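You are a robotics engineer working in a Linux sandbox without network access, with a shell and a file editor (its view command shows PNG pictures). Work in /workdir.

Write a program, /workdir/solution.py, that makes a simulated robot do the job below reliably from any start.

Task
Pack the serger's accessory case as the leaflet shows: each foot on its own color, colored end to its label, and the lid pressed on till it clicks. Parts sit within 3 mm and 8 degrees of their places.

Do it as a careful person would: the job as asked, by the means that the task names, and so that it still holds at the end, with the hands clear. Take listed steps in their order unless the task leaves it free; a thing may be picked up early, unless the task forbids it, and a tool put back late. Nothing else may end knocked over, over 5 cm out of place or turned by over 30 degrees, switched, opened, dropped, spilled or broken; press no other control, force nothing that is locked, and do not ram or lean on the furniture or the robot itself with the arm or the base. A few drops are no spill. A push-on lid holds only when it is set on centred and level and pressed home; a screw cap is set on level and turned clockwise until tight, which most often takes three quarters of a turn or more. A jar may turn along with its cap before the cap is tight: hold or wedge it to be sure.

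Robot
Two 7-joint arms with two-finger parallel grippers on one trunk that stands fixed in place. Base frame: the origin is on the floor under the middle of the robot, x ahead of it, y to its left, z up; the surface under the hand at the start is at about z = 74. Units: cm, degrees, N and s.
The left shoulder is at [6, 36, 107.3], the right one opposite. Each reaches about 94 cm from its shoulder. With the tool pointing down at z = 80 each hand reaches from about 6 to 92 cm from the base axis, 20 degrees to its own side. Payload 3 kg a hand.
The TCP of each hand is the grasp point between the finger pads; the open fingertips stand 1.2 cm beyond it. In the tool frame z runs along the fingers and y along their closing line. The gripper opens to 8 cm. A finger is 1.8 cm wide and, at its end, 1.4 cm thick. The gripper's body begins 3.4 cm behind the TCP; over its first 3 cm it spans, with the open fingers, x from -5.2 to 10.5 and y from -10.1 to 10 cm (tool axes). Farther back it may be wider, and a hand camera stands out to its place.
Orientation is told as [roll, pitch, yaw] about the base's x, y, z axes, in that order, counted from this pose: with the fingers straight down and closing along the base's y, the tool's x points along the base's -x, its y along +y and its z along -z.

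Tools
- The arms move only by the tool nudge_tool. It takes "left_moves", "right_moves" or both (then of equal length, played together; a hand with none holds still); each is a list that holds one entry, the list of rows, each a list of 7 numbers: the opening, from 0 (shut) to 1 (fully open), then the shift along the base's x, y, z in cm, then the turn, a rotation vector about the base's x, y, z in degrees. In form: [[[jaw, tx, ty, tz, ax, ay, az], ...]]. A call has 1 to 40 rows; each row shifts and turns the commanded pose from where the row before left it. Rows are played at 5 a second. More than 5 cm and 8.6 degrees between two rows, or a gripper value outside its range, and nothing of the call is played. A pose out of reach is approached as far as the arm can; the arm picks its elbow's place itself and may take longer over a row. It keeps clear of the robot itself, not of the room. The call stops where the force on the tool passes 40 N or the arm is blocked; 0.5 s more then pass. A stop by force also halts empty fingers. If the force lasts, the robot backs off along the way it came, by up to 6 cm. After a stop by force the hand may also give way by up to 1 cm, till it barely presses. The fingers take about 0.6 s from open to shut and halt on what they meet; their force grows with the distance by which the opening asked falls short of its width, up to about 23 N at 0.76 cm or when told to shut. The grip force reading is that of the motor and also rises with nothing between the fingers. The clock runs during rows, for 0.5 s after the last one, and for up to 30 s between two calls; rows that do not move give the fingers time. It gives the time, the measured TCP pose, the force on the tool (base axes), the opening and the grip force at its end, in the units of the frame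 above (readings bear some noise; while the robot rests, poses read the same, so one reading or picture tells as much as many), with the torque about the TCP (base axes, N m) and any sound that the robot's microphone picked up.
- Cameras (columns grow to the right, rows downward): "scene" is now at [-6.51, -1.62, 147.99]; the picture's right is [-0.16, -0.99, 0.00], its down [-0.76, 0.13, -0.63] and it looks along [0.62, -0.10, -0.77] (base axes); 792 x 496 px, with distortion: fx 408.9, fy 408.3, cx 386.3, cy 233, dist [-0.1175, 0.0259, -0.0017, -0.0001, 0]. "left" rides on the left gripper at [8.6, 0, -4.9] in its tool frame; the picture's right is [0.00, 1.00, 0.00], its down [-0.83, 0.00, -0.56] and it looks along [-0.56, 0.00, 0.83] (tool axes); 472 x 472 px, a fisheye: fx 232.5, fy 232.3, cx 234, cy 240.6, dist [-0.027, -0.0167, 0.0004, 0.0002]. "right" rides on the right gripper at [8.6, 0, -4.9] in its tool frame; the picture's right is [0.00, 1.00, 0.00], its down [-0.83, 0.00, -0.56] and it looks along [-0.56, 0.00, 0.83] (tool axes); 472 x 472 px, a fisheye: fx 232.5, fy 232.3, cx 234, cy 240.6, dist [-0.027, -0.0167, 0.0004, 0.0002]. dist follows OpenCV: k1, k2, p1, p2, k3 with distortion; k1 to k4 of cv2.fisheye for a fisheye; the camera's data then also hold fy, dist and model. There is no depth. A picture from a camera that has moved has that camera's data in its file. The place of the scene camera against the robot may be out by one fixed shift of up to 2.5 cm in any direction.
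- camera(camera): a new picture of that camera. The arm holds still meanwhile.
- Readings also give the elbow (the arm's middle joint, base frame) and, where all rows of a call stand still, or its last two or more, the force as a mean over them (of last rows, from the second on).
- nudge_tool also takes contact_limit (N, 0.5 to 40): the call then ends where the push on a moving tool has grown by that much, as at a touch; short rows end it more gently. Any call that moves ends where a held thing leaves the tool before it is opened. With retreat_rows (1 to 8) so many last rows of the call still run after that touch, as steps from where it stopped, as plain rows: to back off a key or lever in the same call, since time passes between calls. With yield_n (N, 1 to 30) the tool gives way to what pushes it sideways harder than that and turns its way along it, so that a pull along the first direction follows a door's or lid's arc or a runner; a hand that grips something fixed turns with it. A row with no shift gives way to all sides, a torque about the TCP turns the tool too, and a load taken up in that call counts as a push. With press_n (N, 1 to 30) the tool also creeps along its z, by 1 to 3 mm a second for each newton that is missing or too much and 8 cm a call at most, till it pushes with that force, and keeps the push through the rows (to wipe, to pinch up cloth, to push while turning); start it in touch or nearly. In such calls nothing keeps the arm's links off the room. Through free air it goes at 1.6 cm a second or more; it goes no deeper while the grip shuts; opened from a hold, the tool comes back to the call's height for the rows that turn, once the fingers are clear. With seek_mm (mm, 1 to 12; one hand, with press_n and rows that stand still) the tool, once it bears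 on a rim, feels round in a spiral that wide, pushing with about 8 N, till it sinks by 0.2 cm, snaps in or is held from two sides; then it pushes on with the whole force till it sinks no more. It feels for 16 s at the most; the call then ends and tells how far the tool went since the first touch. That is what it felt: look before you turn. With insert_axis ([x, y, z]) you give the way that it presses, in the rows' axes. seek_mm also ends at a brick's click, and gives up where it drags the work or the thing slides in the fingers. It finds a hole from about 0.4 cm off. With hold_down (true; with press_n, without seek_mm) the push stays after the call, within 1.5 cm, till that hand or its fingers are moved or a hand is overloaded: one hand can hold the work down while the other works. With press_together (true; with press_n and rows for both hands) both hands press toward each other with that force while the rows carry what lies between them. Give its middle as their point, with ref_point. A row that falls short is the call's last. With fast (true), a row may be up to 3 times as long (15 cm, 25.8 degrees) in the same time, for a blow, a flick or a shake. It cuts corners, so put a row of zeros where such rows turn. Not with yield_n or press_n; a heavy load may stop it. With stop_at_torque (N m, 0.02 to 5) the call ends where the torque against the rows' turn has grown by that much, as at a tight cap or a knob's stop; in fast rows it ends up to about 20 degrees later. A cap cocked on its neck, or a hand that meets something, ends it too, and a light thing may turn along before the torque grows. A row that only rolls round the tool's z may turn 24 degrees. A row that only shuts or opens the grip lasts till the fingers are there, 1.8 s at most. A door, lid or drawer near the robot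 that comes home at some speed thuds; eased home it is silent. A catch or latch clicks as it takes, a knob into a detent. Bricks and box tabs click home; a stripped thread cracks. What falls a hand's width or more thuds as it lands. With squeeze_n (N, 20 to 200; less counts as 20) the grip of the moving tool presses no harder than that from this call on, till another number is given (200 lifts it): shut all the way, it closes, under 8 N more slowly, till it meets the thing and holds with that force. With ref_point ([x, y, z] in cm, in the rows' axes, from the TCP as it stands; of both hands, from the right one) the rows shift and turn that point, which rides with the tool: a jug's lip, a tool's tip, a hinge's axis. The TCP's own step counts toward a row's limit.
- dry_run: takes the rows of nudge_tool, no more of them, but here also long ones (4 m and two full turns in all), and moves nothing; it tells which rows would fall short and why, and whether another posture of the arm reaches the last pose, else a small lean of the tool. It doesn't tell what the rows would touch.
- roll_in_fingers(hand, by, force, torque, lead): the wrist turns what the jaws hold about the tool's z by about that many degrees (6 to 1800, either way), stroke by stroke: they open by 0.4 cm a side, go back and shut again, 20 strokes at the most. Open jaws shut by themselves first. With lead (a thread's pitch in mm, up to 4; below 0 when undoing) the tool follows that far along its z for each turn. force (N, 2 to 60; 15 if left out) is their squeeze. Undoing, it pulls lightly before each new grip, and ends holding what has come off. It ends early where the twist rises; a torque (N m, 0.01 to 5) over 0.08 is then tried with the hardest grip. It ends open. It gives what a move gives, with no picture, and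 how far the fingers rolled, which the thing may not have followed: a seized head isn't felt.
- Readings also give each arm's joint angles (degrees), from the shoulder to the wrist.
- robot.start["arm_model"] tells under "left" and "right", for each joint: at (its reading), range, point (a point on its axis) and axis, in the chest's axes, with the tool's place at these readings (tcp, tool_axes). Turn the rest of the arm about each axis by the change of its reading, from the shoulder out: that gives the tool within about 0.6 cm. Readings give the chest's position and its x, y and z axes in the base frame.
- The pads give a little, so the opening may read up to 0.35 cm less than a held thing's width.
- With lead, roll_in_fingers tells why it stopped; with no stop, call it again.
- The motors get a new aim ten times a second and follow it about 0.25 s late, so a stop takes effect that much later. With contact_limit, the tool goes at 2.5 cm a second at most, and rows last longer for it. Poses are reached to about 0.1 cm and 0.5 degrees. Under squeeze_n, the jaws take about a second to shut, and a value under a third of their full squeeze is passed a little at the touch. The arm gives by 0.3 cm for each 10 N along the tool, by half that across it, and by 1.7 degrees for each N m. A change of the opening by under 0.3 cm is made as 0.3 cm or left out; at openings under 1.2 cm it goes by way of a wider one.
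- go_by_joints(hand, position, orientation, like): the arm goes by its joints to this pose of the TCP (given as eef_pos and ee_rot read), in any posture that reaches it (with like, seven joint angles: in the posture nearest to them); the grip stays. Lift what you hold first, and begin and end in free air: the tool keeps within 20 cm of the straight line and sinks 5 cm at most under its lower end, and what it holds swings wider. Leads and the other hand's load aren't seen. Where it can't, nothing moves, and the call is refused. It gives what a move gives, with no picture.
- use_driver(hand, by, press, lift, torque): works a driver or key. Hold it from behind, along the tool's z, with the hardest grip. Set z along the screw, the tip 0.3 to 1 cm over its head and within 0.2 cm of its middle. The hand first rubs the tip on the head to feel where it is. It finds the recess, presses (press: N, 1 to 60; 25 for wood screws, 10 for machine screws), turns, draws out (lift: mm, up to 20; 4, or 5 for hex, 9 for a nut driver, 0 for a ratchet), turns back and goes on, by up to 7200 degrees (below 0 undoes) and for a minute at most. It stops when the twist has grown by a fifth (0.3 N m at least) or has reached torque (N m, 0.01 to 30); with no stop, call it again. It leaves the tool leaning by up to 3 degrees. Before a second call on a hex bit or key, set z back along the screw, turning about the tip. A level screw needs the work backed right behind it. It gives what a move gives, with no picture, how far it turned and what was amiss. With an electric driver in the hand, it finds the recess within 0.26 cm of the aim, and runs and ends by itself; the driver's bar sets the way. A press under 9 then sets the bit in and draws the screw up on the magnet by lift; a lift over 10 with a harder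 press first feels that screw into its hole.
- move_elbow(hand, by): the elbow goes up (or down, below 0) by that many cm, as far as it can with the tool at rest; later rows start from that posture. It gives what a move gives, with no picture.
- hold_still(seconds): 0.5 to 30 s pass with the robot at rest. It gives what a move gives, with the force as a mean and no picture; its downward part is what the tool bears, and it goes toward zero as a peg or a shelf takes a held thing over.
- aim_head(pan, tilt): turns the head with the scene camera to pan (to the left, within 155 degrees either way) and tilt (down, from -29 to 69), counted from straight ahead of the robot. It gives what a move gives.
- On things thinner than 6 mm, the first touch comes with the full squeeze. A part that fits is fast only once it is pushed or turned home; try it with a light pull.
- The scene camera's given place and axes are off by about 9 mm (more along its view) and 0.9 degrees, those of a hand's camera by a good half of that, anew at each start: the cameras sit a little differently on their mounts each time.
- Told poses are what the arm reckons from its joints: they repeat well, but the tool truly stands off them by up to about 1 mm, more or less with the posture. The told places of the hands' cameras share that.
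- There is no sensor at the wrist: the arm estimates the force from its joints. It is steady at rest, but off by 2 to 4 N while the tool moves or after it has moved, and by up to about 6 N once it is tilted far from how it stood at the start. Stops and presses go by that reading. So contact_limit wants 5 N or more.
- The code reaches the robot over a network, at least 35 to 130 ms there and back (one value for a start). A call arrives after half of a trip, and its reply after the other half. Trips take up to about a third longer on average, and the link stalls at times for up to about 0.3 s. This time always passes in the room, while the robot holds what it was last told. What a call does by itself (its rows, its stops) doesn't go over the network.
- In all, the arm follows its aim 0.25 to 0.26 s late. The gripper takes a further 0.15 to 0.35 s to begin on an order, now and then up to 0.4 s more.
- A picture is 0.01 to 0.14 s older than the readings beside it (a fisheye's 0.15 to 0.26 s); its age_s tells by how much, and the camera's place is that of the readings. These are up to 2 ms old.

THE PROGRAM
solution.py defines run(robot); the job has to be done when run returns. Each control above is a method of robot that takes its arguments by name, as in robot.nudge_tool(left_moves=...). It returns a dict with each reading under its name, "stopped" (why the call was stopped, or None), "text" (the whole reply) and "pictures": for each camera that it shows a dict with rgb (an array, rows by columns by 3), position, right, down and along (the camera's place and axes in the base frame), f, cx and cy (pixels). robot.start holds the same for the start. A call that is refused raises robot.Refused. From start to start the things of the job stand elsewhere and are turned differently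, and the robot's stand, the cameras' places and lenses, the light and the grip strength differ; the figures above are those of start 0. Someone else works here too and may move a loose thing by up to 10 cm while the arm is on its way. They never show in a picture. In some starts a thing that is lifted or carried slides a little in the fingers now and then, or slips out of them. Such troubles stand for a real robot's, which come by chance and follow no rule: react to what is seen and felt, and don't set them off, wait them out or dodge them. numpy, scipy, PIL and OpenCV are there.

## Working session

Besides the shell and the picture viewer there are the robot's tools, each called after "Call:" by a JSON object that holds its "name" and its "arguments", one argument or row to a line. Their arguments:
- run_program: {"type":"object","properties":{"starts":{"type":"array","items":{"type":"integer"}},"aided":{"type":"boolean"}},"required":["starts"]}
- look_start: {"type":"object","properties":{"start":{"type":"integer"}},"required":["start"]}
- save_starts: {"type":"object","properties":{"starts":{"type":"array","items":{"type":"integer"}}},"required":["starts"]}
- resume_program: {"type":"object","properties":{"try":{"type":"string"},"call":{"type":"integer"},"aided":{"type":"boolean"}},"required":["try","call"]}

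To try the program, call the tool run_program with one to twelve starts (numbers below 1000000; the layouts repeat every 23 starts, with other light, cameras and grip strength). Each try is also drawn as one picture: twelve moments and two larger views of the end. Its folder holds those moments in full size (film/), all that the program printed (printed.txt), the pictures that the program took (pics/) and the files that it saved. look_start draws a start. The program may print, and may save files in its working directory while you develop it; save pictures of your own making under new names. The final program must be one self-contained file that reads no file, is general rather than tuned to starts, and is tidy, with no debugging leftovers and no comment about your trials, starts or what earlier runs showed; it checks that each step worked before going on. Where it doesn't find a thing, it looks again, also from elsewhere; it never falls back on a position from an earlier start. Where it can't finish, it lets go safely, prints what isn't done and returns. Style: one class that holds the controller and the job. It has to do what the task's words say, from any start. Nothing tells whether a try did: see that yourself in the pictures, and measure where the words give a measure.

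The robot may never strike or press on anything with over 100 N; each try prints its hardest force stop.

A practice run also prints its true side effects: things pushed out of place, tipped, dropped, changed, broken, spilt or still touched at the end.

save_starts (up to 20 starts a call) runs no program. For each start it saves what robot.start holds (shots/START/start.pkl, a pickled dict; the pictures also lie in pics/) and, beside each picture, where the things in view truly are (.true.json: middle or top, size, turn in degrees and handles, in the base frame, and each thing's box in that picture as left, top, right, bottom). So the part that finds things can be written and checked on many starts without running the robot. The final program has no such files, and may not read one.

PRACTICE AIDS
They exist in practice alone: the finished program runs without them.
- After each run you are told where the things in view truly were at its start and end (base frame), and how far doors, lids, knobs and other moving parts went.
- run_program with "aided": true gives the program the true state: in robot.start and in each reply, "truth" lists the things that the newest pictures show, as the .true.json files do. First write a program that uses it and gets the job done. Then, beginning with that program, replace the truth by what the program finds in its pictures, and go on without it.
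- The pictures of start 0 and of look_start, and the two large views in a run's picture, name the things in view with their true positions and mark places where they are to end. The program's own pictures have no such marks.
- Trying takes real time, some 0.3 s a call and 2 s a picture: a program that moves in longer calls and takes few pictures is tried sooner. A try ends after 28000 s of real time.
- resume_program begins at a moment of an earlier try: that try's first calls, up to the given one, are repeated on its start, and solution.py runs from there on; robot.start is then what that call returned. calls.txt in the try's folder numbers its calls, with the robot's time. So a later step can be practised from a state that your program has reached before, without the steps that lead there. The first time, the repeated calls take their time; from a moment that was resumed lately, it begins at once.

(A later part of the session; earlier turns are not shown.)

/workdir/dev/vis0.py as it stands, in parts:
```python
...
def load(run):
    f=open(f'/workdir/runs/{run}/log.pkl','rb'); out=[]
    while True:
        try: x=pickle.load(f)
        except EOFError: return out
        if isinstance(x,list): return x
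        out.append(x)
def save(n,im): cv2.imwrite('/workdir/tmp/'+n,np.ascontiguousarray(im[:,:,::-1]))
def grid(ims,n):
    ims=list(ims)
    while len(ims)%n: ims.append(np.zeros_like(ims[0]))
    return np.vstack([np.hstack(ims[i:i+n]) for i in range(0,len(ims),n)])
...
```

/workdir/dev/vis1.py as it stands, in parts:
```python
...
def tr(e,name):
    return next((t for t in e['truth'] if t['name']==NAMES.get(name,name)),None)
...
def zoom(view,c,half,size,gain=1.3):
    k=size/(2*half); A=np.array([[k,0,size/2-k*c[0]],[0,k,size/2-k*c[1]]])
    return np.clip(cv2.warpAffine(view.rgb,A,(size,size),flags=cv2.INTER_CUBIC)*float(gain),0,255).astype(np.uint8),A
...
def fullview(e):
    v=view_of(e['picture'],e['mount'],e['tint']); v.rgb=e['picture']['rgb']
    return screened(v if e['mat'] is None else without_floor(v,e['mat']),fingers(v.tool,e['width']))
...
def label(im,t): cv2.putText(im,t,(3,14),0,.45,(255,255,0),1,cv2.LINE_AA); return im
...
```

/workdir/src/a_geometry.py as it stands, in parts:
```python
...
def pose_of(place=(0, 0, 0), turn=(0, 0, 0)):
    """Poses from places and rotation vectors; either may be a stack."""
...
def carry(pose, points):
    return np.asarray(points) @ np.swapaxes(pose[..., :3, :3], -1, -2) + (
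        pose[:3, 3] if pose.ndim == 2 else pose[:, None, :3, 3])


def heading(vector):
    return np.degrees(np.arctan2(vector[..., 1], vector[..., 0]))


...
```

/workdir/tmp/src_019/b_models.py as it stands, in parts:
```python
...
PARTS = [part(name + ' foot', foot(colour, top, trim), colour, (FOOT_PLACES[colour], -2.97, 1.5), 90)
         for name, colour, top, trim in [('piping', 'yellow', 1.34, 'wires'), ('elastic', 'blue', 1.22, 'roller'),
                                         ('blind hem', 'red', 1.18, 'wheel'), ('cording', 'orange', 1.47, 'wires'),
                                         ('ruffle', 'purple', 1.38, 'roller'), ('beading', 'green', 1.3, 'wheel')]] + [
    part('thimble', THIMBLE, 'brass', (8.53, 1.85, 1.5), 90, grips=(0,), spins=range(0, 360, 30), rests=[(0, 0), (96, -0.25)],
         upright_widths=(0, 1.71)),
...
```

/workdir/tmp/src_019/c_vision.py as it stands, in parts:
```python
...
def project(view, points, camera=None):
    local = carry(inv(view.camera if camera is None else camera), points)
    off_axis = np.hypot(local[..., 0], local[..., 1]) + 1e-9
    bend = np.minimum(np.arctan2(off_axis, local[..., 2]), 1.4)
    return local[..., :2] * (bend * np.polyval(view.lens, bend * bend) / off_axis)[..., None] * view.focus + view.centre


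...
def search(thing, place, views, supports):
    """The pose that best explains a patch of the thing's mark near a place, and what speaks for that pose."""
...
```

View /workdir/tmp/i2.png

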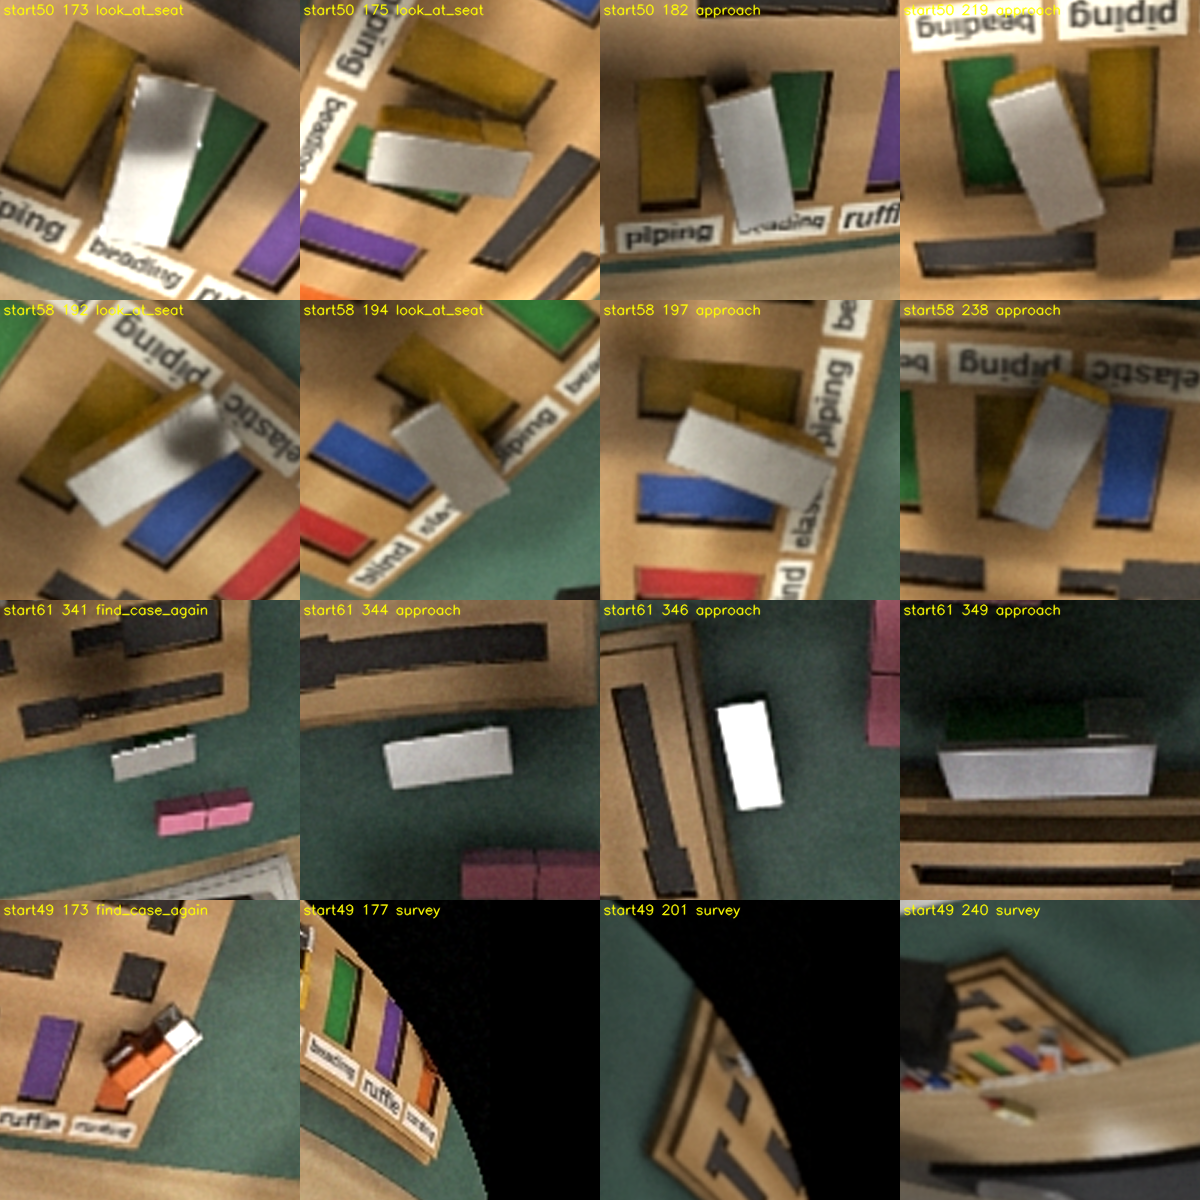

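```bash
cd /workdir && cat > tmp/i3.py <<'EOF'
exec(open('/workdir/dev/vis1.py').read())
ims=[]
for run,calls in [('023_start49',(641,643,650,652)),('023_start59',(567,570,572,574)),('021_start54',None)]:
    L=load(run)
    if calls is None:
        c0=int([l for l in open('/workdir/runs/021_start54/trace.txt') if 'slipped' in l][-1].split()[0]); calls=[c0+k for k in (1,4,6,8)]
    for c in calls:
        e=next(x for x in L if x['call']>=c); v=fullview(e); t=tr(e,'lid')
        print(run,e['call'],e['where'],t, tr(e,'case'))
        p=project(v,np.array([e['case'][:3,3]+Z*3]))[0]
        im,A=zoom(v,p,170,400,1.1); ims.append(label(im,run[4:]+' '+str(e['call'])+' '+e['where'][0]))
save('i3.png',grid(ims,4))
EOF
OMP_NUM_THREADS=1 python3 tmp/i3.py | cut -c1-330; grep -n -A32 "lid failures 0" runs/021_start54/trace.txt | cut -c1-170 | tail -28;  sed -n 288,303p runs/023_start59/trace.txt | cut -c1-170
```

```text
023_start49 641 ['find_case_again', 'take_stock', 'attempt'] {'name': 'accessory case lid', 'centre': [63.2, -7.8, 79.7], 'size': [24.3, 15.1, 5.6], 'yaw': 86.0, 'tilt': 9, 'foot_top_z': [74.9, 84.5]} {'name': 'accessory case', 'centre': [61.0, -4.0, 75.9], 'size': [24.8, 15.6, 2.0], 'yaw': -90.0, 'tilt': 0, 'foot_top_z': [74.9,
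023_start49 644 ['approach', 'reach_for', 'attempt'] {'name': 'accessory case lid', 'centre': [63.2, -7.8, 79.7], 'size': [24.3, 15.1, 5.6], 'yaw': 86.0, 'tilt': 9, 'foot_top_z': [74.9, 84.5]} {'name': 'accessory case', 'centre': [61.0, -4.0, 75.9], 'size': [24.8, 15.6, 2.0], 'yaw': -90.0, 'tilt': 0, 'foot_top_z': [74.9, 76.9]}
023_start49 650 ['find_case_again', 'hunt', 'approach'] {'name': 'accessory case lid', 'centre': [63.2, -7.8, 79.7], 'size': [24.3, 15.1, 5.6], 'yaw': 86.0, 'tilt': 9, 'foot_top_z': [74.9, 84.5]} {'name': 'accessory case', 'centre': [61.0, -4.0, 75.9], 'size': [24.8, 15.6, 2.0], 'yaw': -90.0, 'tilt': 0, 'foot_top_z': [74.9, 76.9
023_start49 652 ['find_case_again', 'hunt', 'approach'] {'name': 'accessory case lid', 'centre': [63.2, -7.8, 79.7], 'size': [24.3, 15.1, 5.6], 'yaw': 86.0, 'tilt': 9, 'foot_top_z': [74.9, 84.5]} {'name': 'accessory case', 'centre': [61.0, -4.0, 75.9], 'size': [24.8, 15.6, 2.0], 'yaw': -90.0, 'tilt': 0, 'foot_top_z': [74.9, 76.9
023_start59 567 ['find_case_again', 'take_stock', 'attempt'] {'name': 'accessory case lid', 'centre': [65.3, -7.7, 79.7], 'size': [24.3, 15.1, 5.6], 'yaw': -109.0, 'tilt': 9, 'foot_top_z': [74.9, 84.5]} {'name': 'accessory case', 'centre': [66.0, 1.0, 75.9], 'size': [24.8, 15.6, 2.0], 'yaw': -90.0, 'tilt': 0, 'foot_top_z': [74.9
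023_start59 570 ['approach', 'reach_for', 'attempt'] {'name': 'accessory case lid', 'centre': [65.3, -7.7, 79.7], 'size': [24.3, 15.1, 5.6], 'yaw': -109.0, 'tilt': 9, 'foot_top_z': [74.9, 84.5]} {'name': 'accessory case', 'centre': [66.0, 1.0, 75.9], 'size': [24.8, 15.6, 2.0], 'yaw': -90.0, 'tilt': 0, 'foot_top_z': [74.9, 76.9]}
023_start59 572 ['approach', 'reach_for', 'attempt'] {'name': 'accessory case lid', 'centre': [65.3, -7.7, 79.7], 'size': [24.3, 15.1, 5.6], 'yaw': -109.0, 'tilt': 9, 'foot_top_z': [74.9, 84.5]} {'name': 'accessory case', 'centre': [66.0, 1.0, 75.9], 'size': [24.8, 15.6, 2.0], 'yaw': -90.0, 'tilt': 0, 'foot_top_z': [74.9, 76.9]}
023_start59 574 ['hunt', 'approach', 'reach_for'] {'name': 'accessory case lid', 'centre': [65.3, -7.7, 79.7], 'size': [24.3, 15.1, 5.6], 'yaw': -109.0, 'tilt': 9, 'foot_top_z': [74.9, 84.5]} {'name': 'accessory case', 'centre': [66.0, 1.0, 75.9], 'size': [24.8, 15.6, 2.0], 'yaw': -90.0, 'tilt': 0, 'foot_top_z': [74.9, 76.9]}
021_start54 677 ['find_case_again', 'take_stock', 'attempt'] {'name': 'accessory case lid', 'centre': [60.1, -17.0, 79.2], 'size': [24.3, 15.1, 5.6], 'yaw': 84.0, 'tilt': 7, 'foot_top_z': [74.9, 83.6]} {'name': 'accessory case', 'centre': [61.0, 1.1, 75.9], 'size': [24.8, 15.6, 2.0], 'yaw': -87.0, 'tilt': 0, 'foot_top_z': [74.9,
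021_start54 680 ['approach', 'reach_for', 'attempt'] {'name': 'accessory case lid', 'centre': [60.1, -17.0, 79.2], 'size': [24.3, 15.1, 5.6], 'yaw': 84.0, 'tilt': 7, 'foot_top_z': [74.9, 83.6]} {'name': 'accessory case', 'centre': [61.0, 1.1, 75.9], 'size': [24.8, 15.6, 2.0], 'yaw': -87.0, 'tilt': 0, 'foot_top_z': [74.9, 76.9]}
021_start54 682 ['approach', 'reach_for', 'attempt'] {'name': 'accessory case lid', 'centre': [60.1, -17.0, 79.2], 'size': [24.3, 15.1, 5.6], 'yaw': 84.0, 'tilt': 7, 'foot_top_z': [74.9, 83.6]} {'name': 'accessory case', 'centre': [61.0, 1.1, 75.9], 'size': [24.8, 15.6, 2.0], 'yaw': -87.0, 'tilt': 0, 'foot_top_z': [74.9, 76.9]}
021_start54 684 ['hunt', 'approach', 'reach_for'] {'name': 'accessory case lid', 'centre': [60.1, -17.0, 79.2], 'size': [24.3, 15.1, 5.6], 'yaw': 84.0, 'tilt': 7, 'foot_top_z': [74.9, 83.6]} {'name': 'accessory case', 'centre': [61.0, 1.1, 75.9], 'size': [24.8, 15.6, 2.0], 'yaw': -87.0, 'tilt': 0, 'foot_top_z': [74.9, 76.9]}
351- 669  1129s r note lid w 32.9 at [ 60.3 -26.1  74.9] err [-0.3   0.12 -0.01] dyaw 0.2 tilt 0.0/0 (0.0s)
352- 670  1129s r choose_plan direct ax1 skew 0 pitch -0 roll 0 open 3.9/1.5 str 46.8 tw -25 -> [61.  1.] pitch -0 tw -14 (0.0s)
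353-      shut 1.57
354- 674  1137s r pick width 1.57/1.50 (0.0s)
355-      ! 675 stopped in row 5 (right hand): the held thing left the tool; the commanded pose is no None []
356- 675  1138s r TROUBLE in travel: it slipped from the fingers
357--- lid failures 1
358- 677  1140s r find_case_again  (6.9s)
359- 678  1140s r choose_plan direct ax1 skew 0 pitch -0 roll 0 open 3.9/1.5 str 51.7 tw -19 -> [61.  1.] pitch -0 tw -14 (0.1s)
360- 682  1152s r note lid w 6.1 at [61.2 -8.3 77. ] err [-8.78  0.36  0.57] dyaw 1.4 tilt 0.4/7 (0.0s)
361- 682  1152s r sight lid NOT THERE (0.9s)
362- 684  1155s r note lid w 26.4 at [ 60.7 -16.9  77. ] err [ 0.08 -0.52  0.54] dyaw 1.1 tilt 2.5/7 (0.0s)
363- 684  1155s r hunt  (0.6s)
364--- lid failures 1
365- 685  1155s r choose_plan direct ax1 skew 2 pitch -0 roll 0 open 3.9/1.5 str 49.1 tw -21 -> [61.  1.] pitch 1 tw -14 (0.1s)
366- 689  1163s r note lid w 27.8 at [ 60.4 -17.   76.6] err [-0.12 -0.23  0.18] dyaw -1.0 tilt 3.1/7 (0.0s)
367- 690  1163s r choose_plan direct ax1 skew 1 pitch -0 roll 0 open 3.9/1.5 str 48.8 tw -19 -> [61.  1.] pitch 3 tw -13 (0.0s)
368- 692  1168s r note lid w 26.6 at [ 60.3 -17.   76.5] err [-0.14 -0.18  0.06] dyaw -1.5 tilt 3.5/7 (0.0s)
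369- 693  1168s r choose_plan direct ax1 skew 1 pitch -0 roll 0 open 3.9/1.5 str 48.8 tw -18 -> [61.  1.] pitch 3 tw -13 (0.0s)
370-      shut 1.57
371- 697  1175s r pick width 1.57/1.50 (0.0s)
372- 699  1178s r measure_load held change [ 0.    0.03 -0.   -0.    0.    0.  ] err [0.12 0.22 0.04] dyaw -0.1 tilt 0.1/4; goal [ 0.03 -0.01  0.05  0.11]; case err [0.12
373- 701  1182s r press to 0.50: z 0.54 F 0.3 (0.0s)
374- 702  1184s r press to -0.35: z 0.17 F 8.2 (0.0s)
375- 703  1186s r press to -0.55: z 0.16 F 10.9 (0.0s)
376- 704  1187s r press to -0.75: z 0.12 F 14.9 (0.0s)
377-      ! 705  snap []
378- 705  1189s r press to -0.95: z 0.06 F 19.2 (0.0s)
      shut 1.6
 563   986s r pick width 1.60/1.50 (0.0s)
      DROP lid at [ 2.9 -0.1 10.8]
 565   990s r TROUBLE in travel: it slipped from the fingers
-- lid failures 1
 567   991s r find_case_again  (6.9s)
 568   991s r choose_plan direct ax1 skew 0 pitch -0 roll 0 open 3.9/1.5 str 60.0 tw -9 -> [66.  1.] pitch -0 tw -14 (0.0s)
 572  1004s r sight lid NOT THERE (1.1s)
 574  1006s r note lid w 9.7 at [65.2 -7.9 77. ] err [-0.33 -0.02  0.05] dyaw -1.9 tilt 1.4/9 (0.0s)
 576  1008s r find_case_again  (7.8s)
      joints right [-28. -27.   3. 154.   2.  53. -27.] -> [ -7. -28. -18. 154. -10.  54. -17.] [ 0.02  0.03 -0.02] [-0.2, 0.0, -0.1] None
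 600  1049s l note lid w 8.3 at [64.9 -8.1 77.3] err [ 0.53 -0.06  0.35] dyaw -12.2 tilt 2.6/9 (0.0s)
 600  1049s l survey mat [71.32  0.99 74.03] leaflet [99.53 -2.5  74.08] true [99.0, -2.4, 87.3] (10.6s)
 600  1049s l TROUBLE in hunt: the lid is not to be seen
-- lid failures 2
 602  1060s l find_case_again  (7.4s)
```

View /workdir/tmp/i3.png

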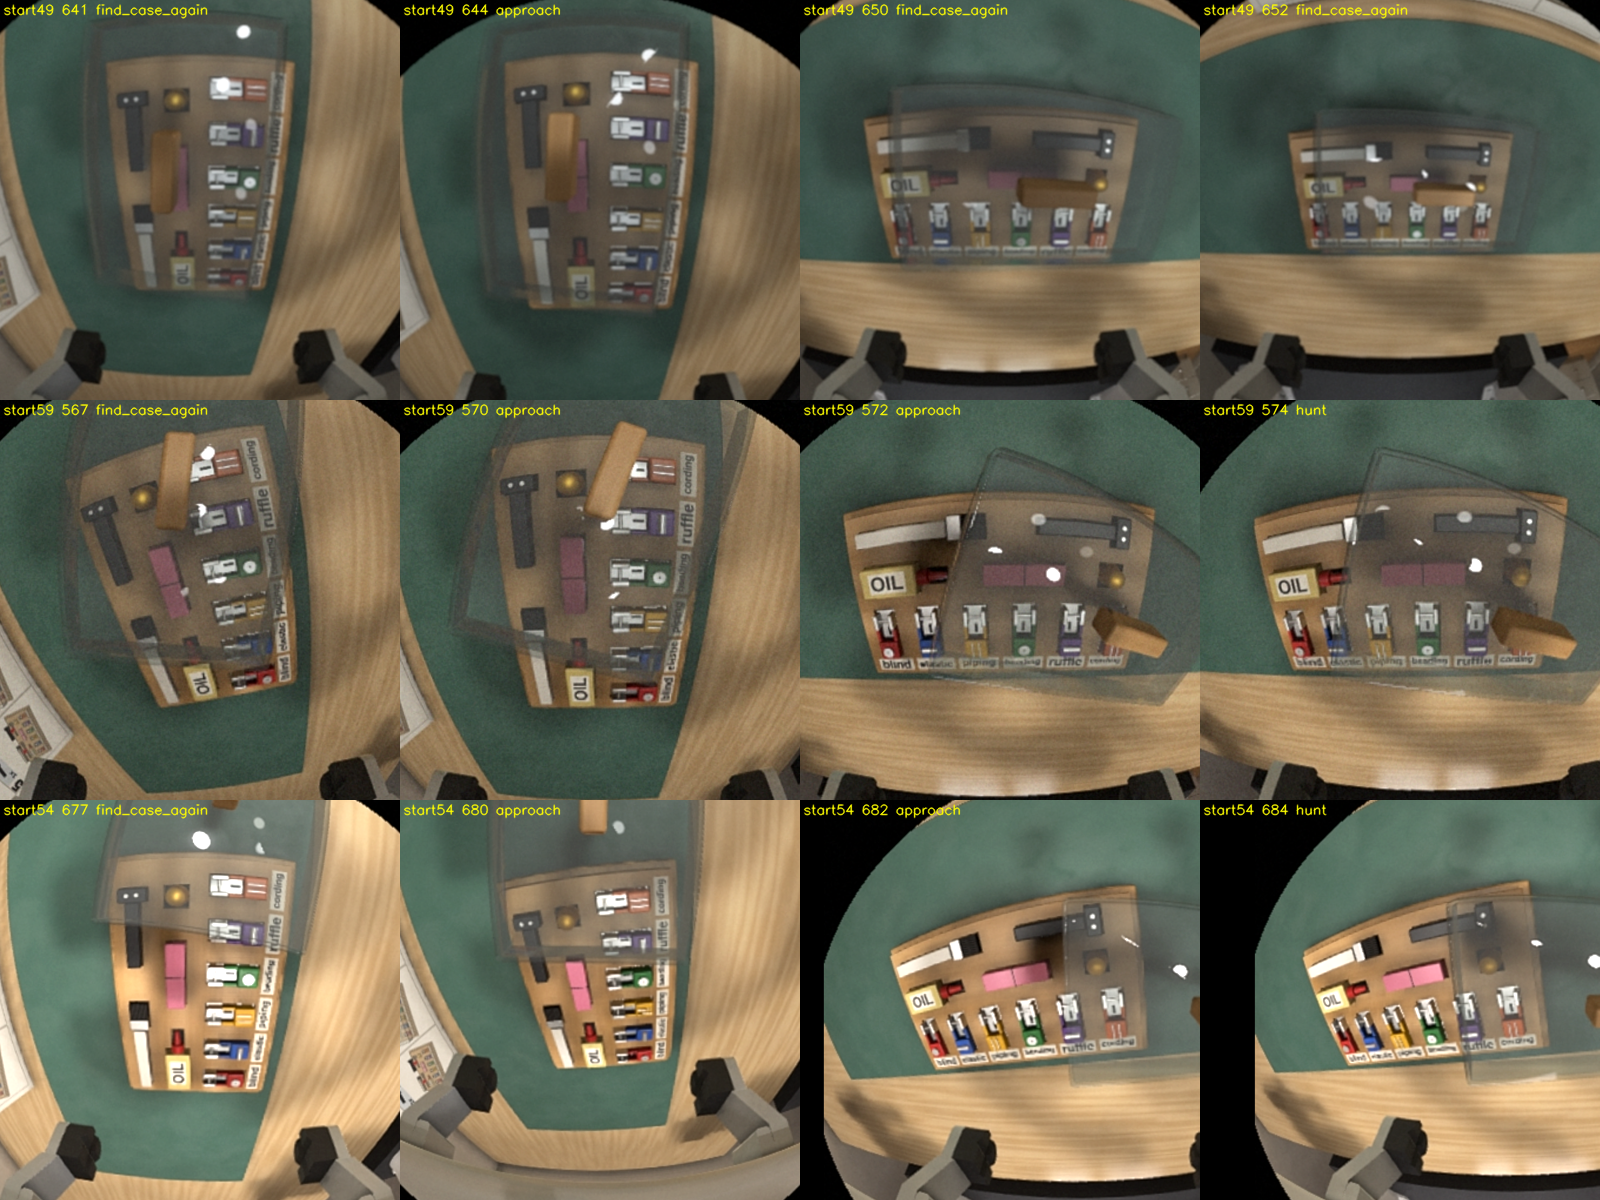

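```bash
cd /workdir && cat > dev/seats.py <<'EOF'
import glob,re,sys,numpy as np,collections
C=collections.Counter()
for f in sorted(glob.glob('/workdir/runs/0*_start*/trace.txt')):
    run=f.split('/')[3]
    if int(run[:3])<int(sys.argv[1]): continue
    for l in open(f):
        m=re.search(r'check_seat (.*?) (True|False) err \[(.*?)\] dyaw ([-\d.]+) tilt ([\d.]+)/(\d+)',l)
        if not m: continue
        e=np.array(m.group(3).split(),float); home=np.linalg.norm(e[:2])<0.4 and abs(e[2])<0.17 and int(m.group(6))<4
        C[m.group(2),home]+=1
        if (m.group(2)=='True')!=home: print(run,l[:170].rstrip())
print(C)
EOF
python3 dev/seats.py 19
```

```text
019_start17  584  1158s l check_seat looper brush True err [-0.32 -0.06 -0.17] dyaw -0.4 tilt 0.0/2 distinct True off  (0.1s)
019_start17  588  1166s l check_seat looper brush True err [-0.38 -0.05 -0.17] dyaw -0.5 tilt 0.0/2 distinct True off  (0.1s)
021_start52  400   693s l check_seat looper brush True err [-0.01  0.03 -0.17] dyaw -0.6 tilt 0.0/2 distinct True off  (0.1s)
021_start52  404   700s l check_seat looper brush True err [ 0.05  0.04 -0.17] dyaw -0.5 tilt 0.0/2 distinct True off  (0.1s)
021_start56  395   683s r check_seat looper brush True err [-0.19 -0.21 -0.17] dyaw 0.1 tilt 0.0/2 distinct True off  (0.2s)
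021_start56  399   690s r check_seat looper brush True err [-0.09 -0.21 -0.17] dyaw -0.2 tilt 0.0/2 distinct True off  (0.1s)
021_start65  528   893s l check_seat ruffle foot False err [-0.16 -0.04 -0.03] dyaw 0.1 tilt 0.0/0 distinct True off [ 0.2  0.2  0.3  4.7 -1.8  0. ] (0.1s)
021_start65  532   900s l check_seat beading foot False err [-0.21  0.07  0.01] dyaw 0.1 tilt 0.0/0 distinct True off [-0.3 -0.   0.2 -1.4  7.8  1. ] (0.1s)
023_start53  602  1047s l check_seat needle inserter False err [ 0.16 -0.02  0.  ] dyaw 0.2 tilt 0.0/0 distinct True off [-0.1 -0.   0.2  0.   3.9  0.3] (0.1s)
023_start55 1195  2177s l check_seat beading foot False err [-0.14  0.11  0.01] dyaw 0.2 tilt 0.0/0 distinct True off [-0.2  0.1  0.2 -0.4  5.8  0.1] (0.1s)
023_start55 1675  3046s l check_seat beading foot False err [-0.12  0.1   0.01] dyaw 0.2 tilt 0.0/0 distinct True off [-0.2  0.1  0.2  0.7  5.4  0.3] (0.2s)
023_start55 1679  3053s l check_seat beading foot False err [-0.09  0.1   0.01] dyaw 0.2 tilt 0.0/0 distinct True off [-0.2  0.1  0.2  2.6  6.7 -2.1] (0.2s)
023_start59  984  1756s l check_seat blind hem foot False err [ 0.12 -0.1   0.05] dyaw 0.5 tilt 0.0/0 distinct True off [-0.2  0.   0.3  3.1  6.5  0.1] (0.1s)
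023_start59  992  1770s l check_seat cording foot False err [ 0.03 -0.07 -0.03] dyaw 0.5 tilt 0.0/0 distinct False off [-0.   0.1  0.3  1.   2.1 -0.2] (0.2s)
023_start59  996  1777s l check_seat cording foot False err [-0.02 -0.02 -0.03] dyaw 0.5 tilt 0.0/0 distinct False off [ 0.2  0.   0.1  3.6 -5.5  0.6] (0.2s)
023_start59  996  1777s l check_seat thimble False err [-0.  -0.1  0. ] dyaw 0.0 tilt 0.0/0 distinct False off [  0.1  -0.4   0.2 -18.4   0.8  -0.2] (0.1s)
023_start59 1012  1807s l check_seat thimble False err [ 0.03 -0.19  0.  ] dyaw 0.0 tilt 0.0/0 distinct False off [ 0.6  0.1  0.5 -1.5  0.5 -0.1] (0.1s)
023_start59 1016  1814s l check_seat thimble False err [ 0.05 -0.18  0.  ] dyaw 0.0 tilt 0.0/0 distinct False off [-0.4  0.1  0.2 -0.3 14.4 -0.1] (0.1s)
Counter({('True', True): 689, ('False', np.False_): 101, ('False', True): 12, ('True', np.False_): 6})
```

```bash
cd /workdir && cat > dev/final_pos.py <<'EOF'
"""true places of the parts in the case at the last inspection: python3 dev/final_pos.py RUNPREFIX.."""
exec(open('/workdir/dev/vis1.py').read())
import os
R=[]
for run in sorted(os.listdir('/workdir/runs')):
    if not any(run.startswith(a) for a in sys.argv[1:]): continue
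    L=load(run); T={}
    for e in L:
        for t in e['truth']: T[t['name']]=t
    c=T['accessory case']; case=pose_of((*c['centre'][:2],74.9),Z*c['yaw'])
    if abs((c['yaw']-heading(L[-1]['case'][:3,0])+180)%360-180)>90: case=case@pose_of(turn=Z*180)
    row=[]
    for th in PARTS:
        t=T[th.name]; row.append([*(carry(inv(case@th.seat),t['centre'])-(0,0,th.model.high[2]/2)),t['tilt']])
    R.append(row); b=np.array(row[-1]); print(run,'brush',b.round(2),'inserter',np.round(row[-2],2))
R=np.array(R)
for i,th in enumerate(PARTS):
    x=R[:,i]; x=x[norm(x[:,:2],axis=1)<1]
    print(th.name.ljust(16),len(x),'median',np.median(x,0).round(2),'min',x.min(0).round(2),'max',x.max(0).round(2))
EOF
OMP_NUM_THREADS=1 python3 dev/final_pos.py 019 021 023; grep -n -B12 -A3 "check_seat looper brush" runs/021_start52/trace.txt | cut -c1-200 | head -24
```

```text
019_start12 brush [ 25.18 -27.28  -2.33   0.  ] inserter [-0.01 -0.04 -0.    0.  ]
019_start13 brush [-0.1  -0.05  0.07  0.  ] inserter [-0.13  0.05 -0.    0.  ]
019_start14 brush [-0.1  -0.15  0.07  0.  ] inserter [-0.03 -0.05 -0.    0.  ]
019_start15 brush [-0.09 -0.15  0.07  0.  ] inserter [-0.01 -0.04 -0.    0.  ]
019_start16 brush [-0.05  0.03  0.07  0.  ] inserter [-0.03 -0.11 -0.    0.  ]
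019_start17 brush [0.2  0.05 0.17 2.  ] inserter [-0.03 -0.05 -0.    0.  ]
019_start18 brush [-0.02 -0.05  0.07  0.  ] inserter [ 0.06 -0.06 -0.    0.  ]
184--- looper brush failures 0
185- 376   655s l choose_plan direct ax1 skew 0 pitch -0 roll 0 open 3.6/1.2 str 53.9 tw -15 -> [55.  3.] pitch -0 tw 76 (0.1s)
186- 380   661s l note looper brush w 11.1 at [63.9 16.4 74.9] err [-0.1   0.14 -0.1 ] dyaw -0.2 tilt 0.0/0 (0.0s)
187- 381   661s l choose_plan direct ax1 skew 0 pitch -0 roll 0 open 3.6/1.2 str 53.7 tw -15 -> [55.  3.] pitch -0 tw 76 (0.1s)
188- 383   666s l note looper brush w 9.7 at [63.9 16.4 74.9] err [-0.1   0.14 -0.1 ] dyaw -0.2 tilt 0.0/0 (0.0s)
189- 384   666s l choose_plan direct ax1 skew 0 pitch -0 roll 0 open 3.6/1.2 str 53.7 tw -15 -> [55.  3.] pitch -0 tw 76 (0.1s)
190-      shut 1.1
191- 388   674s l pick width 1.10/1.18 (0.0s)
192- 390   678s l measure_load held change [ 0.    0.03  0.    0.    0.   -0.01] err [ 0.02  0.12 -0.11] dyaw -0.5 tilt 0.2/0; goal [ 0.07 -0.08  0.04 -0.11]; case err [0.07 0.04 0.  ] dyaw -0.6 tilt 
193- 392   682s l press to 0.20: z 0.27 F 2.3 (0.0s)
194- 393   684s l press to -0.35: z 0.20 F 12.9 (0.0s)
195- 394   686s l press to 0.15: z 0.26 F 3.8 (0.0s)
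196: 400   693s l check_seat looper brush True err [-0.01  0.03 -0.17] dyaw -0.6 tilt 0.0/2 distinct True off  (0.1s)
197- 404   700s l check_seat piping foot True err [ 0.06 -0.1   0.01] dyaw -0.5 tilt 0.0/0 distinct True off  (0.2s)
198- 404   700s l check_seat elastic foot True err [ 0.12  0.   -0.01] dyaw -0.5 tilt 0.0/0 distinct True off  (0.1s)
199- 404   700s l check_seat blind hem foot True err [ 0.09 -0.    0.05] dyaw -0.5 tilt 0.0/0 distinct True off  (0.1s)
200- 404   700s l check_seat oil bottle True err [0.1  0.   0.05] dyaw -0.5 tilt 0.0/0 distinct True off  (0.2s)
201: 404   700s l check_seat looper brush True err [ 0.05  0.04 -0.17] dyaw -0.5 tilt 0.0/2 distinct True off  (0.1s)
202- 408   708s l check_seat cording foot True err [ 0.02 -0.03 -0.03] dyaw -0.5 tilt 0.0/0 distinct True off  (0.2s)
203- 408   708s l check_seat ruffle foot True err [ 0.08 -0.03 -0.03] dyaw -0.5 tilt 0.0/0 distinct True off  (0.2s)
204- 408   708s l check_seat beading foot True err [ 0.05 -0.03  0.01] dyaw 0.5 tilt 0.0/0 distinct True off  (0.2s)Traceback (most recent call last):
  File "/workdir/dev/final_pos.py", line 7, in <module>
    L=load(run); T={}
  File "<string>", line 5, in load
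FileNotFoundError: [Errno 2] No such file or directory: '/workdir/runs/019_start19/log.pkl'
```

```bash
cd /workdir && sed -i "s/    if not any(run.startswith(a) for a in sys.argv\[1:\]): continue/    if not any(run.startswith(a) for a in sys.argv[1:]) or not os.path.exists(f'\/workdir\/runs\/{run}\/log.pkl'): continue/" dev/final_pos.py && OMP_NUM_THREADS=1 python3 dev/final_pos.py 019 021 023; for r in 019_start17 021_start56; do grep -B8 "check_seat looper brush" runs/$r/trace.txt | cut -c1-200 | head -9; done
```

```text
019_start12 brush [ 25.18 -27.28  -2.33   0.  ] inserter [-0.01 -0.04 -0.    0.  ]
019_start13 brush [-0.1  -0.05  0.07  0.  ] inserter [-0.13  0.05 -0.    0.  ]
019_start14 brush [-0.1  -0.15  0.07  0.  ] inserter [-0.03 -0.05 -0.    0.  ]
019_start15 brush [-0.09 -0.15  0.07  0.  ] inserter [-0.01 -0.04 -0.    0.  ]
019_start16 brush [-0.05  0.03  0.07  0.  ] inserter [-0.03 -0.11 -0.    0.  ]
019_start17 brush [0.2  0.05 0.17 2.  ] inserter [-0.03 -0.05 -0.    0.  ]
019_start18 brush [-0.02 -0.05  0.07  0.  ] inserter [ 0.06 -0.06 -0.    0.  ]
019_start21 brush [ 0.   -0.05  0.07  0.  ] inserter [ 0.07 -0.05 -0.    0.  ]
019_start22 brush [ 0.   -0.05  0.07  0.  ] inserter [-0.13 -0.05 -0.    0.  ]
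019_start9 brush [ 0.   -0.05  0.07  0.  ] inserter [-0.03 -0.05 -0.    0.  ]
021_start46 brush [-0.09 -0.15  0.07  0.  ] inserter [-0.02 -0.04 -0.    0.  ]
021_start47 brush [ 0.   -0.07  0.07  0.  ] inserter [-0.04 -0.2  -0.    0.  ]
021_start48 brush [-0.1   0.05  0.07  0.  ] inserter [-0.02 -0.04 -0.    0.  ]
021_start51 brush [ 0.01 -0.03  0.07  0.  ] inserter [ 0.03 -0.   -0.    0.  ]
021_start52 brush [0.11 0.06 0.17 2.  ] inserter [-0.01 -0.14 -0.    0.  ]
021_start54 brush [0.07 0.05 0.07 0.  ] inserter [ 0.06 -0.06 -0.    0.  ]
021_start56 brush [0.1  0.05 0.17 2.  ] inserter [ 0.07  0.05 -0.    0.  ]
021_start57 brush [0.1  0.05 0.07 0.  ] inserter [ 0.07  0.05 -0.    0.  ]
021_start65 brush [-0.1   0.05  0.07  0.  ] inserter [-0.13 -0.05 -0.    0.  ]
021_start66 brush [ 0.1  -0.15  0.07  0.  ] inserter [ 0.07 -0.05 -0.    0.  ]
023_start49 brush [-0.1  -0.05  0.07  0.  ] inserter [-0.03 -0.05 -0.    0.  ]
023_start50 brush [-0.1  -0.05  0.07  0.  ] inserter [-28.33  13.35  -1.5    0.  ]
023_start53 brush [ 0.   -0.15  0.07  0.  ] inserter [-0.03 -0.05 -0.    0.  ]
023_start55 brush [-0.1  -0.05  0.07  0.  ] inserter [-0.03 -0.05 -0.    0.  ]
023_start58 brush [-0.09 -0.05  0.07  0.  ] inserter [-0.01 -0.04 -0.    0.  ]
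023_start59 brush [ 0.   -0.05  0.07  0.  ] inserter [-0.03  0.05 -0.    0.  ]
023_start61 brush [-0.09 -0.15  0.07  0.  ] inserter [-0.11 -0.04 -0.    0.  ]
023_start68 brush [ 0.1  -0.05  0.07  0.  ] inserter [ 0.07 -0.05 -0.    0.  ]
piping foot      26 median [-0.03  0.   -0.01  0.  ] min [-0.13 -0.1  -0.01  0.  ] max [ 0.07  0.12 -0.01  0.  ]
elastic foot     28 median [-0.03 -0.    0.01  0.  ] min [-0.13 -0.1   0.01  0.  ] max [0.06 0.05 0.01 0.  ]
blind hem foot   28 median [-0.03  0.   -0.05  0.  ] min [-0.17 -0.14 -0.05  0.  ] max [ 0.16  0.1  -0.05  0.  ]
cording foot     28 median [-0.03  0.    0.03  0.  ] min [-0.13 -0.06  0.03  0.  ] max [0.1  0.1  0.03 0.  ]
ruffle foot      28 median [-0.03  0.    0.03  0.  ] min [-0.16 -0.1   0.03  0.  ] max [0.07 0.1  0.03 0.  ]
beading foot     27 median [-0.03 -0.   -0.01  0.  ] min [-0.14 -0.1  -0.01  0.  ] max [ 0.07  0.1  -0.01  0.  ]
thimble          27 median [-0.05  0.03 -0.    0.  ] min [-0.19 -0.07 -0.    0.  ] max [ 0.05  0.13 -0.    0.  ]
needle case      28 median [-0.01 -0.02 -0.03  0.  ] min [-0.11 -0.15 -0.03  0.  ] max [0.09 0.05 0.07 0.  ]
oil bottle       28 median [ 0.03 -0.05 -0.05  0.  ] min [-0.08 -0.17 -0.05  0.  ] max [ 0.14  0.1  -0.05  0.  ]
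needle inserter  27 median [-0.02 -0.05 -0.    0.  ] min [-0.13 -0.2  -0.    0.  ] max [ 0.07  0.05 -0.    0.  ]
looper brush     27 median [ 0.   -0.05  0.07  0.  ] min [-0.1  -0.15  0.07  0.  ] max [0.2  0.06 0.17 2.  ]
 565  1123s l choose_plan direct ax1 skew 0 pitch -0 roll 0 open 3.6/1.2 str 52.4 tw 53 -> [71.  7.] pitch -0 tw -20 (0.1s)
 567  1128s l note looper brush w 6.9 at [45.7 -7.9 74. ] err [-0.13  0.06 -0.08] dyaw 1.4 tilt 0.0/0 (0.0s)
 568  1128s l choose_plan direct ax1 skew 0 pitch -0 roll 0 open 3.6/1.2 str 52.4 tw 53 -> [71.  7.] pitch -0 tw -20 (0.1s)
 572  1137s l pick width 1.12/1.18 (0.0s)
 574  1141s l measure_load held change [ 0.   -0.07  0.   -0.    0.    0.  ] err [-0.3   0.02 -0.05] dyaw -0.2 tilt 0.1/0; goal [ 0.11  0.08  0.08 -0.23]; case err [-0.11  0.05  0.  ] dyaw 0.6 tilt 0.
 576  1146s l press to 0.20: z 0.29 F 0.8 (0.0s)
 577  1148s l press to -0.35: z 0.16 F 9.9 (0.0s)
 578  1150s l press to 0.11: z 0.17 F 2.4 (0.0s)
 584  1158s l check_seat looper brush True err [-0.32 -0.06 -0.17] dyaw -0.4 tilt 0.0/2 distinct True off  (0.1s)
 376   654s r choose_plan direct ax1 skew 0 pitch 10 roll 0 open 3.8/1.4 str 70.8 tw -56 -> [71.  2.] pitch 10 tw -13 (0.0s)
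      shut 1.12
 380   662s r pick width 1.12/1.44 (0.0s)
 382   664s r measure_load held change [ 0.   -0.07 -0.    0.    0.   -0.  ] err [-0.05 -0.19 -0.1 ] dyaw -0.3 tilt 0.3/0; goal [-0.15 -0.01  0.03  0.14]; case err [-0.03 -0.2   0.  ] dyaw -0.1 tilt 0
 384   668s r press to 0.20: z 0.38 F 4.6 (0.0s)
 387   672s r press to 0.20: z 0.29 F 1.1 (0.0s)
 388   674s r press to -0.35: z 0.14 F 9.4 (0.0s)
 389   676s r press to 0.09: z 0.15 F 2.1 (0.0s)
 395   683s r check_seat looper brush True err [-0.19 -0.21 -0.17] dyaw 0.1 tilt 0.0/2 distinct True off  (0.2s)
```

```bash
cd /workdir && cat > dev/stats.py <<'EOF'
import glob,re,sys,numpy as np,collections
np.set_printoptions(precision=2,suppress=True,linewidth=200)
E=collections.defaultdict(list); P=collections.defaultdict(list); M=collections.defaultdict(list); N=collections.defaultdict(list)
for f in sorted(glob.glob('/workdir/runs/0*_start*/trace.txt')):
    run=f.split('/')[3]
    if int(run[:3])<int(sys.argv[1]): continue
    last=None; z=None; n=0
    for l in open(f):
        if l.startswith('-- '): thing=l[3:].rsplit(' failures',1)[0]; z=None; n=0
        m=re.search(r'note (.*?) w ([-\d.]+) at \[(.*?)\] err \[(.*?)\] dyaw ([-\d.]+) tilt ([\d.]+)/(\d+)',l)
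        if m: last=m
        if ' pick width' in l and last and last.group(1)==thing and int(last.group(7))<2:
            e=np.array(last.group(4).split(),float)
            if abs(e).max()<1 and abs(float(last.group(5)))<20: E[thing].append([*e,float(last.group(5))])
        m=re.search(r'measure_load.*? err \[(.*?)\] dyaw ([-\d.]+) tilt ([\d.]+)/(\d+).*case err \[(.*?)\]',l)
        if m: M[thing].append([*np.array(m.group(1).split(),float),float(m.group(2)),float(m.group(4))])
        if 'press to 0.20' in l or 'press to 0.32' in l: n+=1
        m=re.search(r'press to -0.35: z ([-\d.]+)',l)
        if m: z=float(m.group(1))
        m=re.search(r'check_seat (.*?) (True|False) err \[(.*?)\] dyaw ([-\d.]+) tilt ([\d.]+)/(\d+)',l)
        if m and z is not None: P[thing,int(m.group(6))>0].append(z); N[thing].append(n); z=None
for k in E: print(k.ljust(16),len(E[k]),'sight',np.mean(E[k],0),np.std(E[k],0),' held',np.median(M[k],0),np.std(M[k],0),'probes',np.bincount(N[k]) if N[k] else '')
for k in sorted(P): print(k,np.sort(P[k]))
EOF
python3 dev/stats.py 19
```

```text
piping foot      39 sight [ 0.    0.01  0.01 -0.35] [0.09 0.08 0.07 1.19]  held [ 0.03  0.03 -0.02  0.    0.  ] [0.07 0.07 0.06 0.48 0.39] probes [ 0 24  1  2]
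elastic foot     37 sight [ 0.03 -0.01 -0.    0.18] [0.08 0.07 0.04 0.56]  held [ 0.04  0.01 -0.02  0.05  0.  ] [0.1  0.08 0.08 0.48 0.45] probes [ 0 22  0  3  0  0  0  1  0  1]
blind hem foot   41 sight [ 0.01 -0.01  0.05 -0.15] [0.09 0.09 0.04 0.74]  held [ 0.03 -0.01  0.04  0.1   0.  ] [0.1  0.11 0.1  0.62 0.45] probes [ 0 25  0  3  0  0  0  0  0  0  1]
cording foot     35 sight [ 0.03 -0.   -0.03 -0.25] [0.09 0.07 0.03 0.71]  held [ 0.   -0.01 -0.06  0.1   0.  ] [0.09 0.09 0.05 0.56 0.3 ] probes [ 0 24  0  4  1]
ruffle foot      40 sight [ 0.02 -0.02 -0.03 -0.04] [0.09 0.09 0.02 0.68]  held [ 0.03 -0.02 -0.02  0.    0.  ] [0.1  0.1  0.08 0.61 0.57] probes [ 0 22  1  2  0  0  1  0  1]
beading foot     68 sight [-0.01 -0.02  0.01 -0.23] [0.07 0.08 0.01 0.6 ]  held [0.01 0.04 0.04 0.   0.  ] [0.08 0.1  0.09 0.38 0.34] probes [ 0 23  2  0  2]
thimble          34 sight [ 0.    0.01 -0.    0.  ] [0.08 0.09 0.01 0.  ]  held [0.   0.   0.01 0.   0.  ] [0.11 0.07 0.08 0.   0.41] probes [ 0 26  0  0  0  0  0  1]
needle case      37 sight [-0.   -0.01  0.02  0.  ] [0.09 0.06 0.02 0.48]  held [ 0.01  0.01 -0.01  0.1   0.  ] [0.1  0.08 0.06 0.44 0.35] probes [ 0 24  1  2  0  1]
oil bottle       35 sight [ 0.01 -0.01  0.05  0.03] [0.07 0.07 0.02 0.48]  held [0.04 0.02 0.03 0.   0.  ] [0.11 0.08 0.11 0.34 5.25] probes [ 0 21  1  4  0  2]
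needle inserter  44 sight [ 0.   -0.02 -0.    0.12] [0.1  0.08 0.05 0.52]  held [-0.01  0.03  0.   -0.05  0.  ] [0.1  0.08 0.08 0.35 0.  ] probes [ 0 20  0  3  0  4]
looper brush     43 sight [-0.02  0.01 -0.08  0.09] [0.11 0.1  0.02 0.41]  held [-0.01  0.03 -0.08  0.    0.  ] [0.11 0.1  0.08 0.28 0.94] probes [ 0 20  2  3  0  2]
lid              22 sight [-0.03  0.   -0.02  0.1 ] [0.11 0.09 0.02 0.49]  held [0.04 0.03 0.01 0.1  0.  ] [0.09 0.11 0.18 0.31 0.84] probes 
('beading foot', False) [-0.04 -0.04 -0.03 -0.02 -0.02 -0.01 -0.01 -0.01 -0.01 -0.01 -0.01 -0.01 -0.   -0.   -0.    0.02  0.02  0.03  0.03  0.03  0.03  0.03  0.04  0.06  0.06  0.17]
('beading foot', True) [0.14]
('blind hem foot', False) [-0.11 -0.07 -0.05 -0.05 -0.04 -0.04 -0.04 -0.03 -0.03 -0.03 -0.02  0.    0.   -0.    0.01  0.01  0.01  0.01  0.01  0.01  0.02  0.02  0.02  0.02  0.03  0.03  0.04  0.04  0.04]
('cording foot', False) [-0.05 -0.04 -0.04 -0.03 -0.03 -0.02 -0.02 -0.02 -0.02 -0.01 -0.01 -0.   -0.   -0.   -0.   -0.   -0.    0.01  0.02  0.02  0.04  0.04  0.04  0.04  0.04  0.07  0.08  0.1   0.2 ]
('elastic foot', False) [-0.13 -0.09 -0.03 -0.02 -0.02 -0.02 -0.02 -0.01 -0.01 -0.01  0.    0.    0.01  0.01  0.01  0.02  0.02  0.02  0.02  0.03  0.03  0.04  0.06  0.07  0.1   0.14  0.14]
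('looper brush', False) [-0.07 -0.05 -0.05 -0.04 -0.03 -0.01 -0.01 -0.01 -0.01  0.    0.    0.01  0.02  0.02  0.02  0.02  0.03  0.04  0.05  0.06  0.07  0.08  0.1   0.11]
('looper brush', True) [0.14 0.16 0.2 ]
('needle case', False) [-0.04 -0.02 -0.    0.    0.01  0.01  0.01  0.01  0.02  0.02  0.02  0.02  0.02  0.02  0.03  0.03  0.03  0.04  0.05  0.05  0.05  0.06  0.07  0.09  0.1   0.15  0.15  0.18]
('needle inserter', False) [-0.12 -0.04 -0.02 -0.01  0.    0.    0.    0.    0.    0.    0.01  0.01  0.01  0.01  0.02  0.02  0.03  0.03  0.04  0.04  0.05  0.05  0.05  0.05  0.06  0.07  0.16]
('oil bottle', False) [-0.07 -0.03 -0.03 -0.03 -0.01 -0.01  0.   -0.   -0.    0.01  0.01  0.01  0.03  0.03  0.03  0.03  0.03  0.03  0.03  0.03  0.04  0.04  0.07  0.08  0.1   0.16  0.18]
('oil bottle', True) [-0.03]
('piping foot', False) [-0.02 -0.01 -0.01 -0.01 -0.01 -0.01 -0.01  0.    0.01  0.01  0.02  0.02  0.03  0.03  0.03  0.04  0.04  0.05  0.05  0.06  0.06  0.08  0.09  0.12  0.12  0.14  0.14]
('ruffle foot', False) [-0.06 -0.06 -0.02 -0.02 -0.02 -0.01 -0.01 -0.01  0.    0.    0.    0.01  0.01  0.01  0.01  0.01  0.02  0.02  0.03  0.03  0.04  0.04  0.06  0.06  0.15  0.17  0.19]
('thimble', False) [-0.04 -0.04 -0.03 -0.02 -0.02 -0.02 -0.01  0.    0.    0.01  0.01  0.01  0.01  0.01  0.01  0.02  0.03  0.03  0.03  0.04  0.04  0.05  0.07  0.1   0.1   0.12  0.19]
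```

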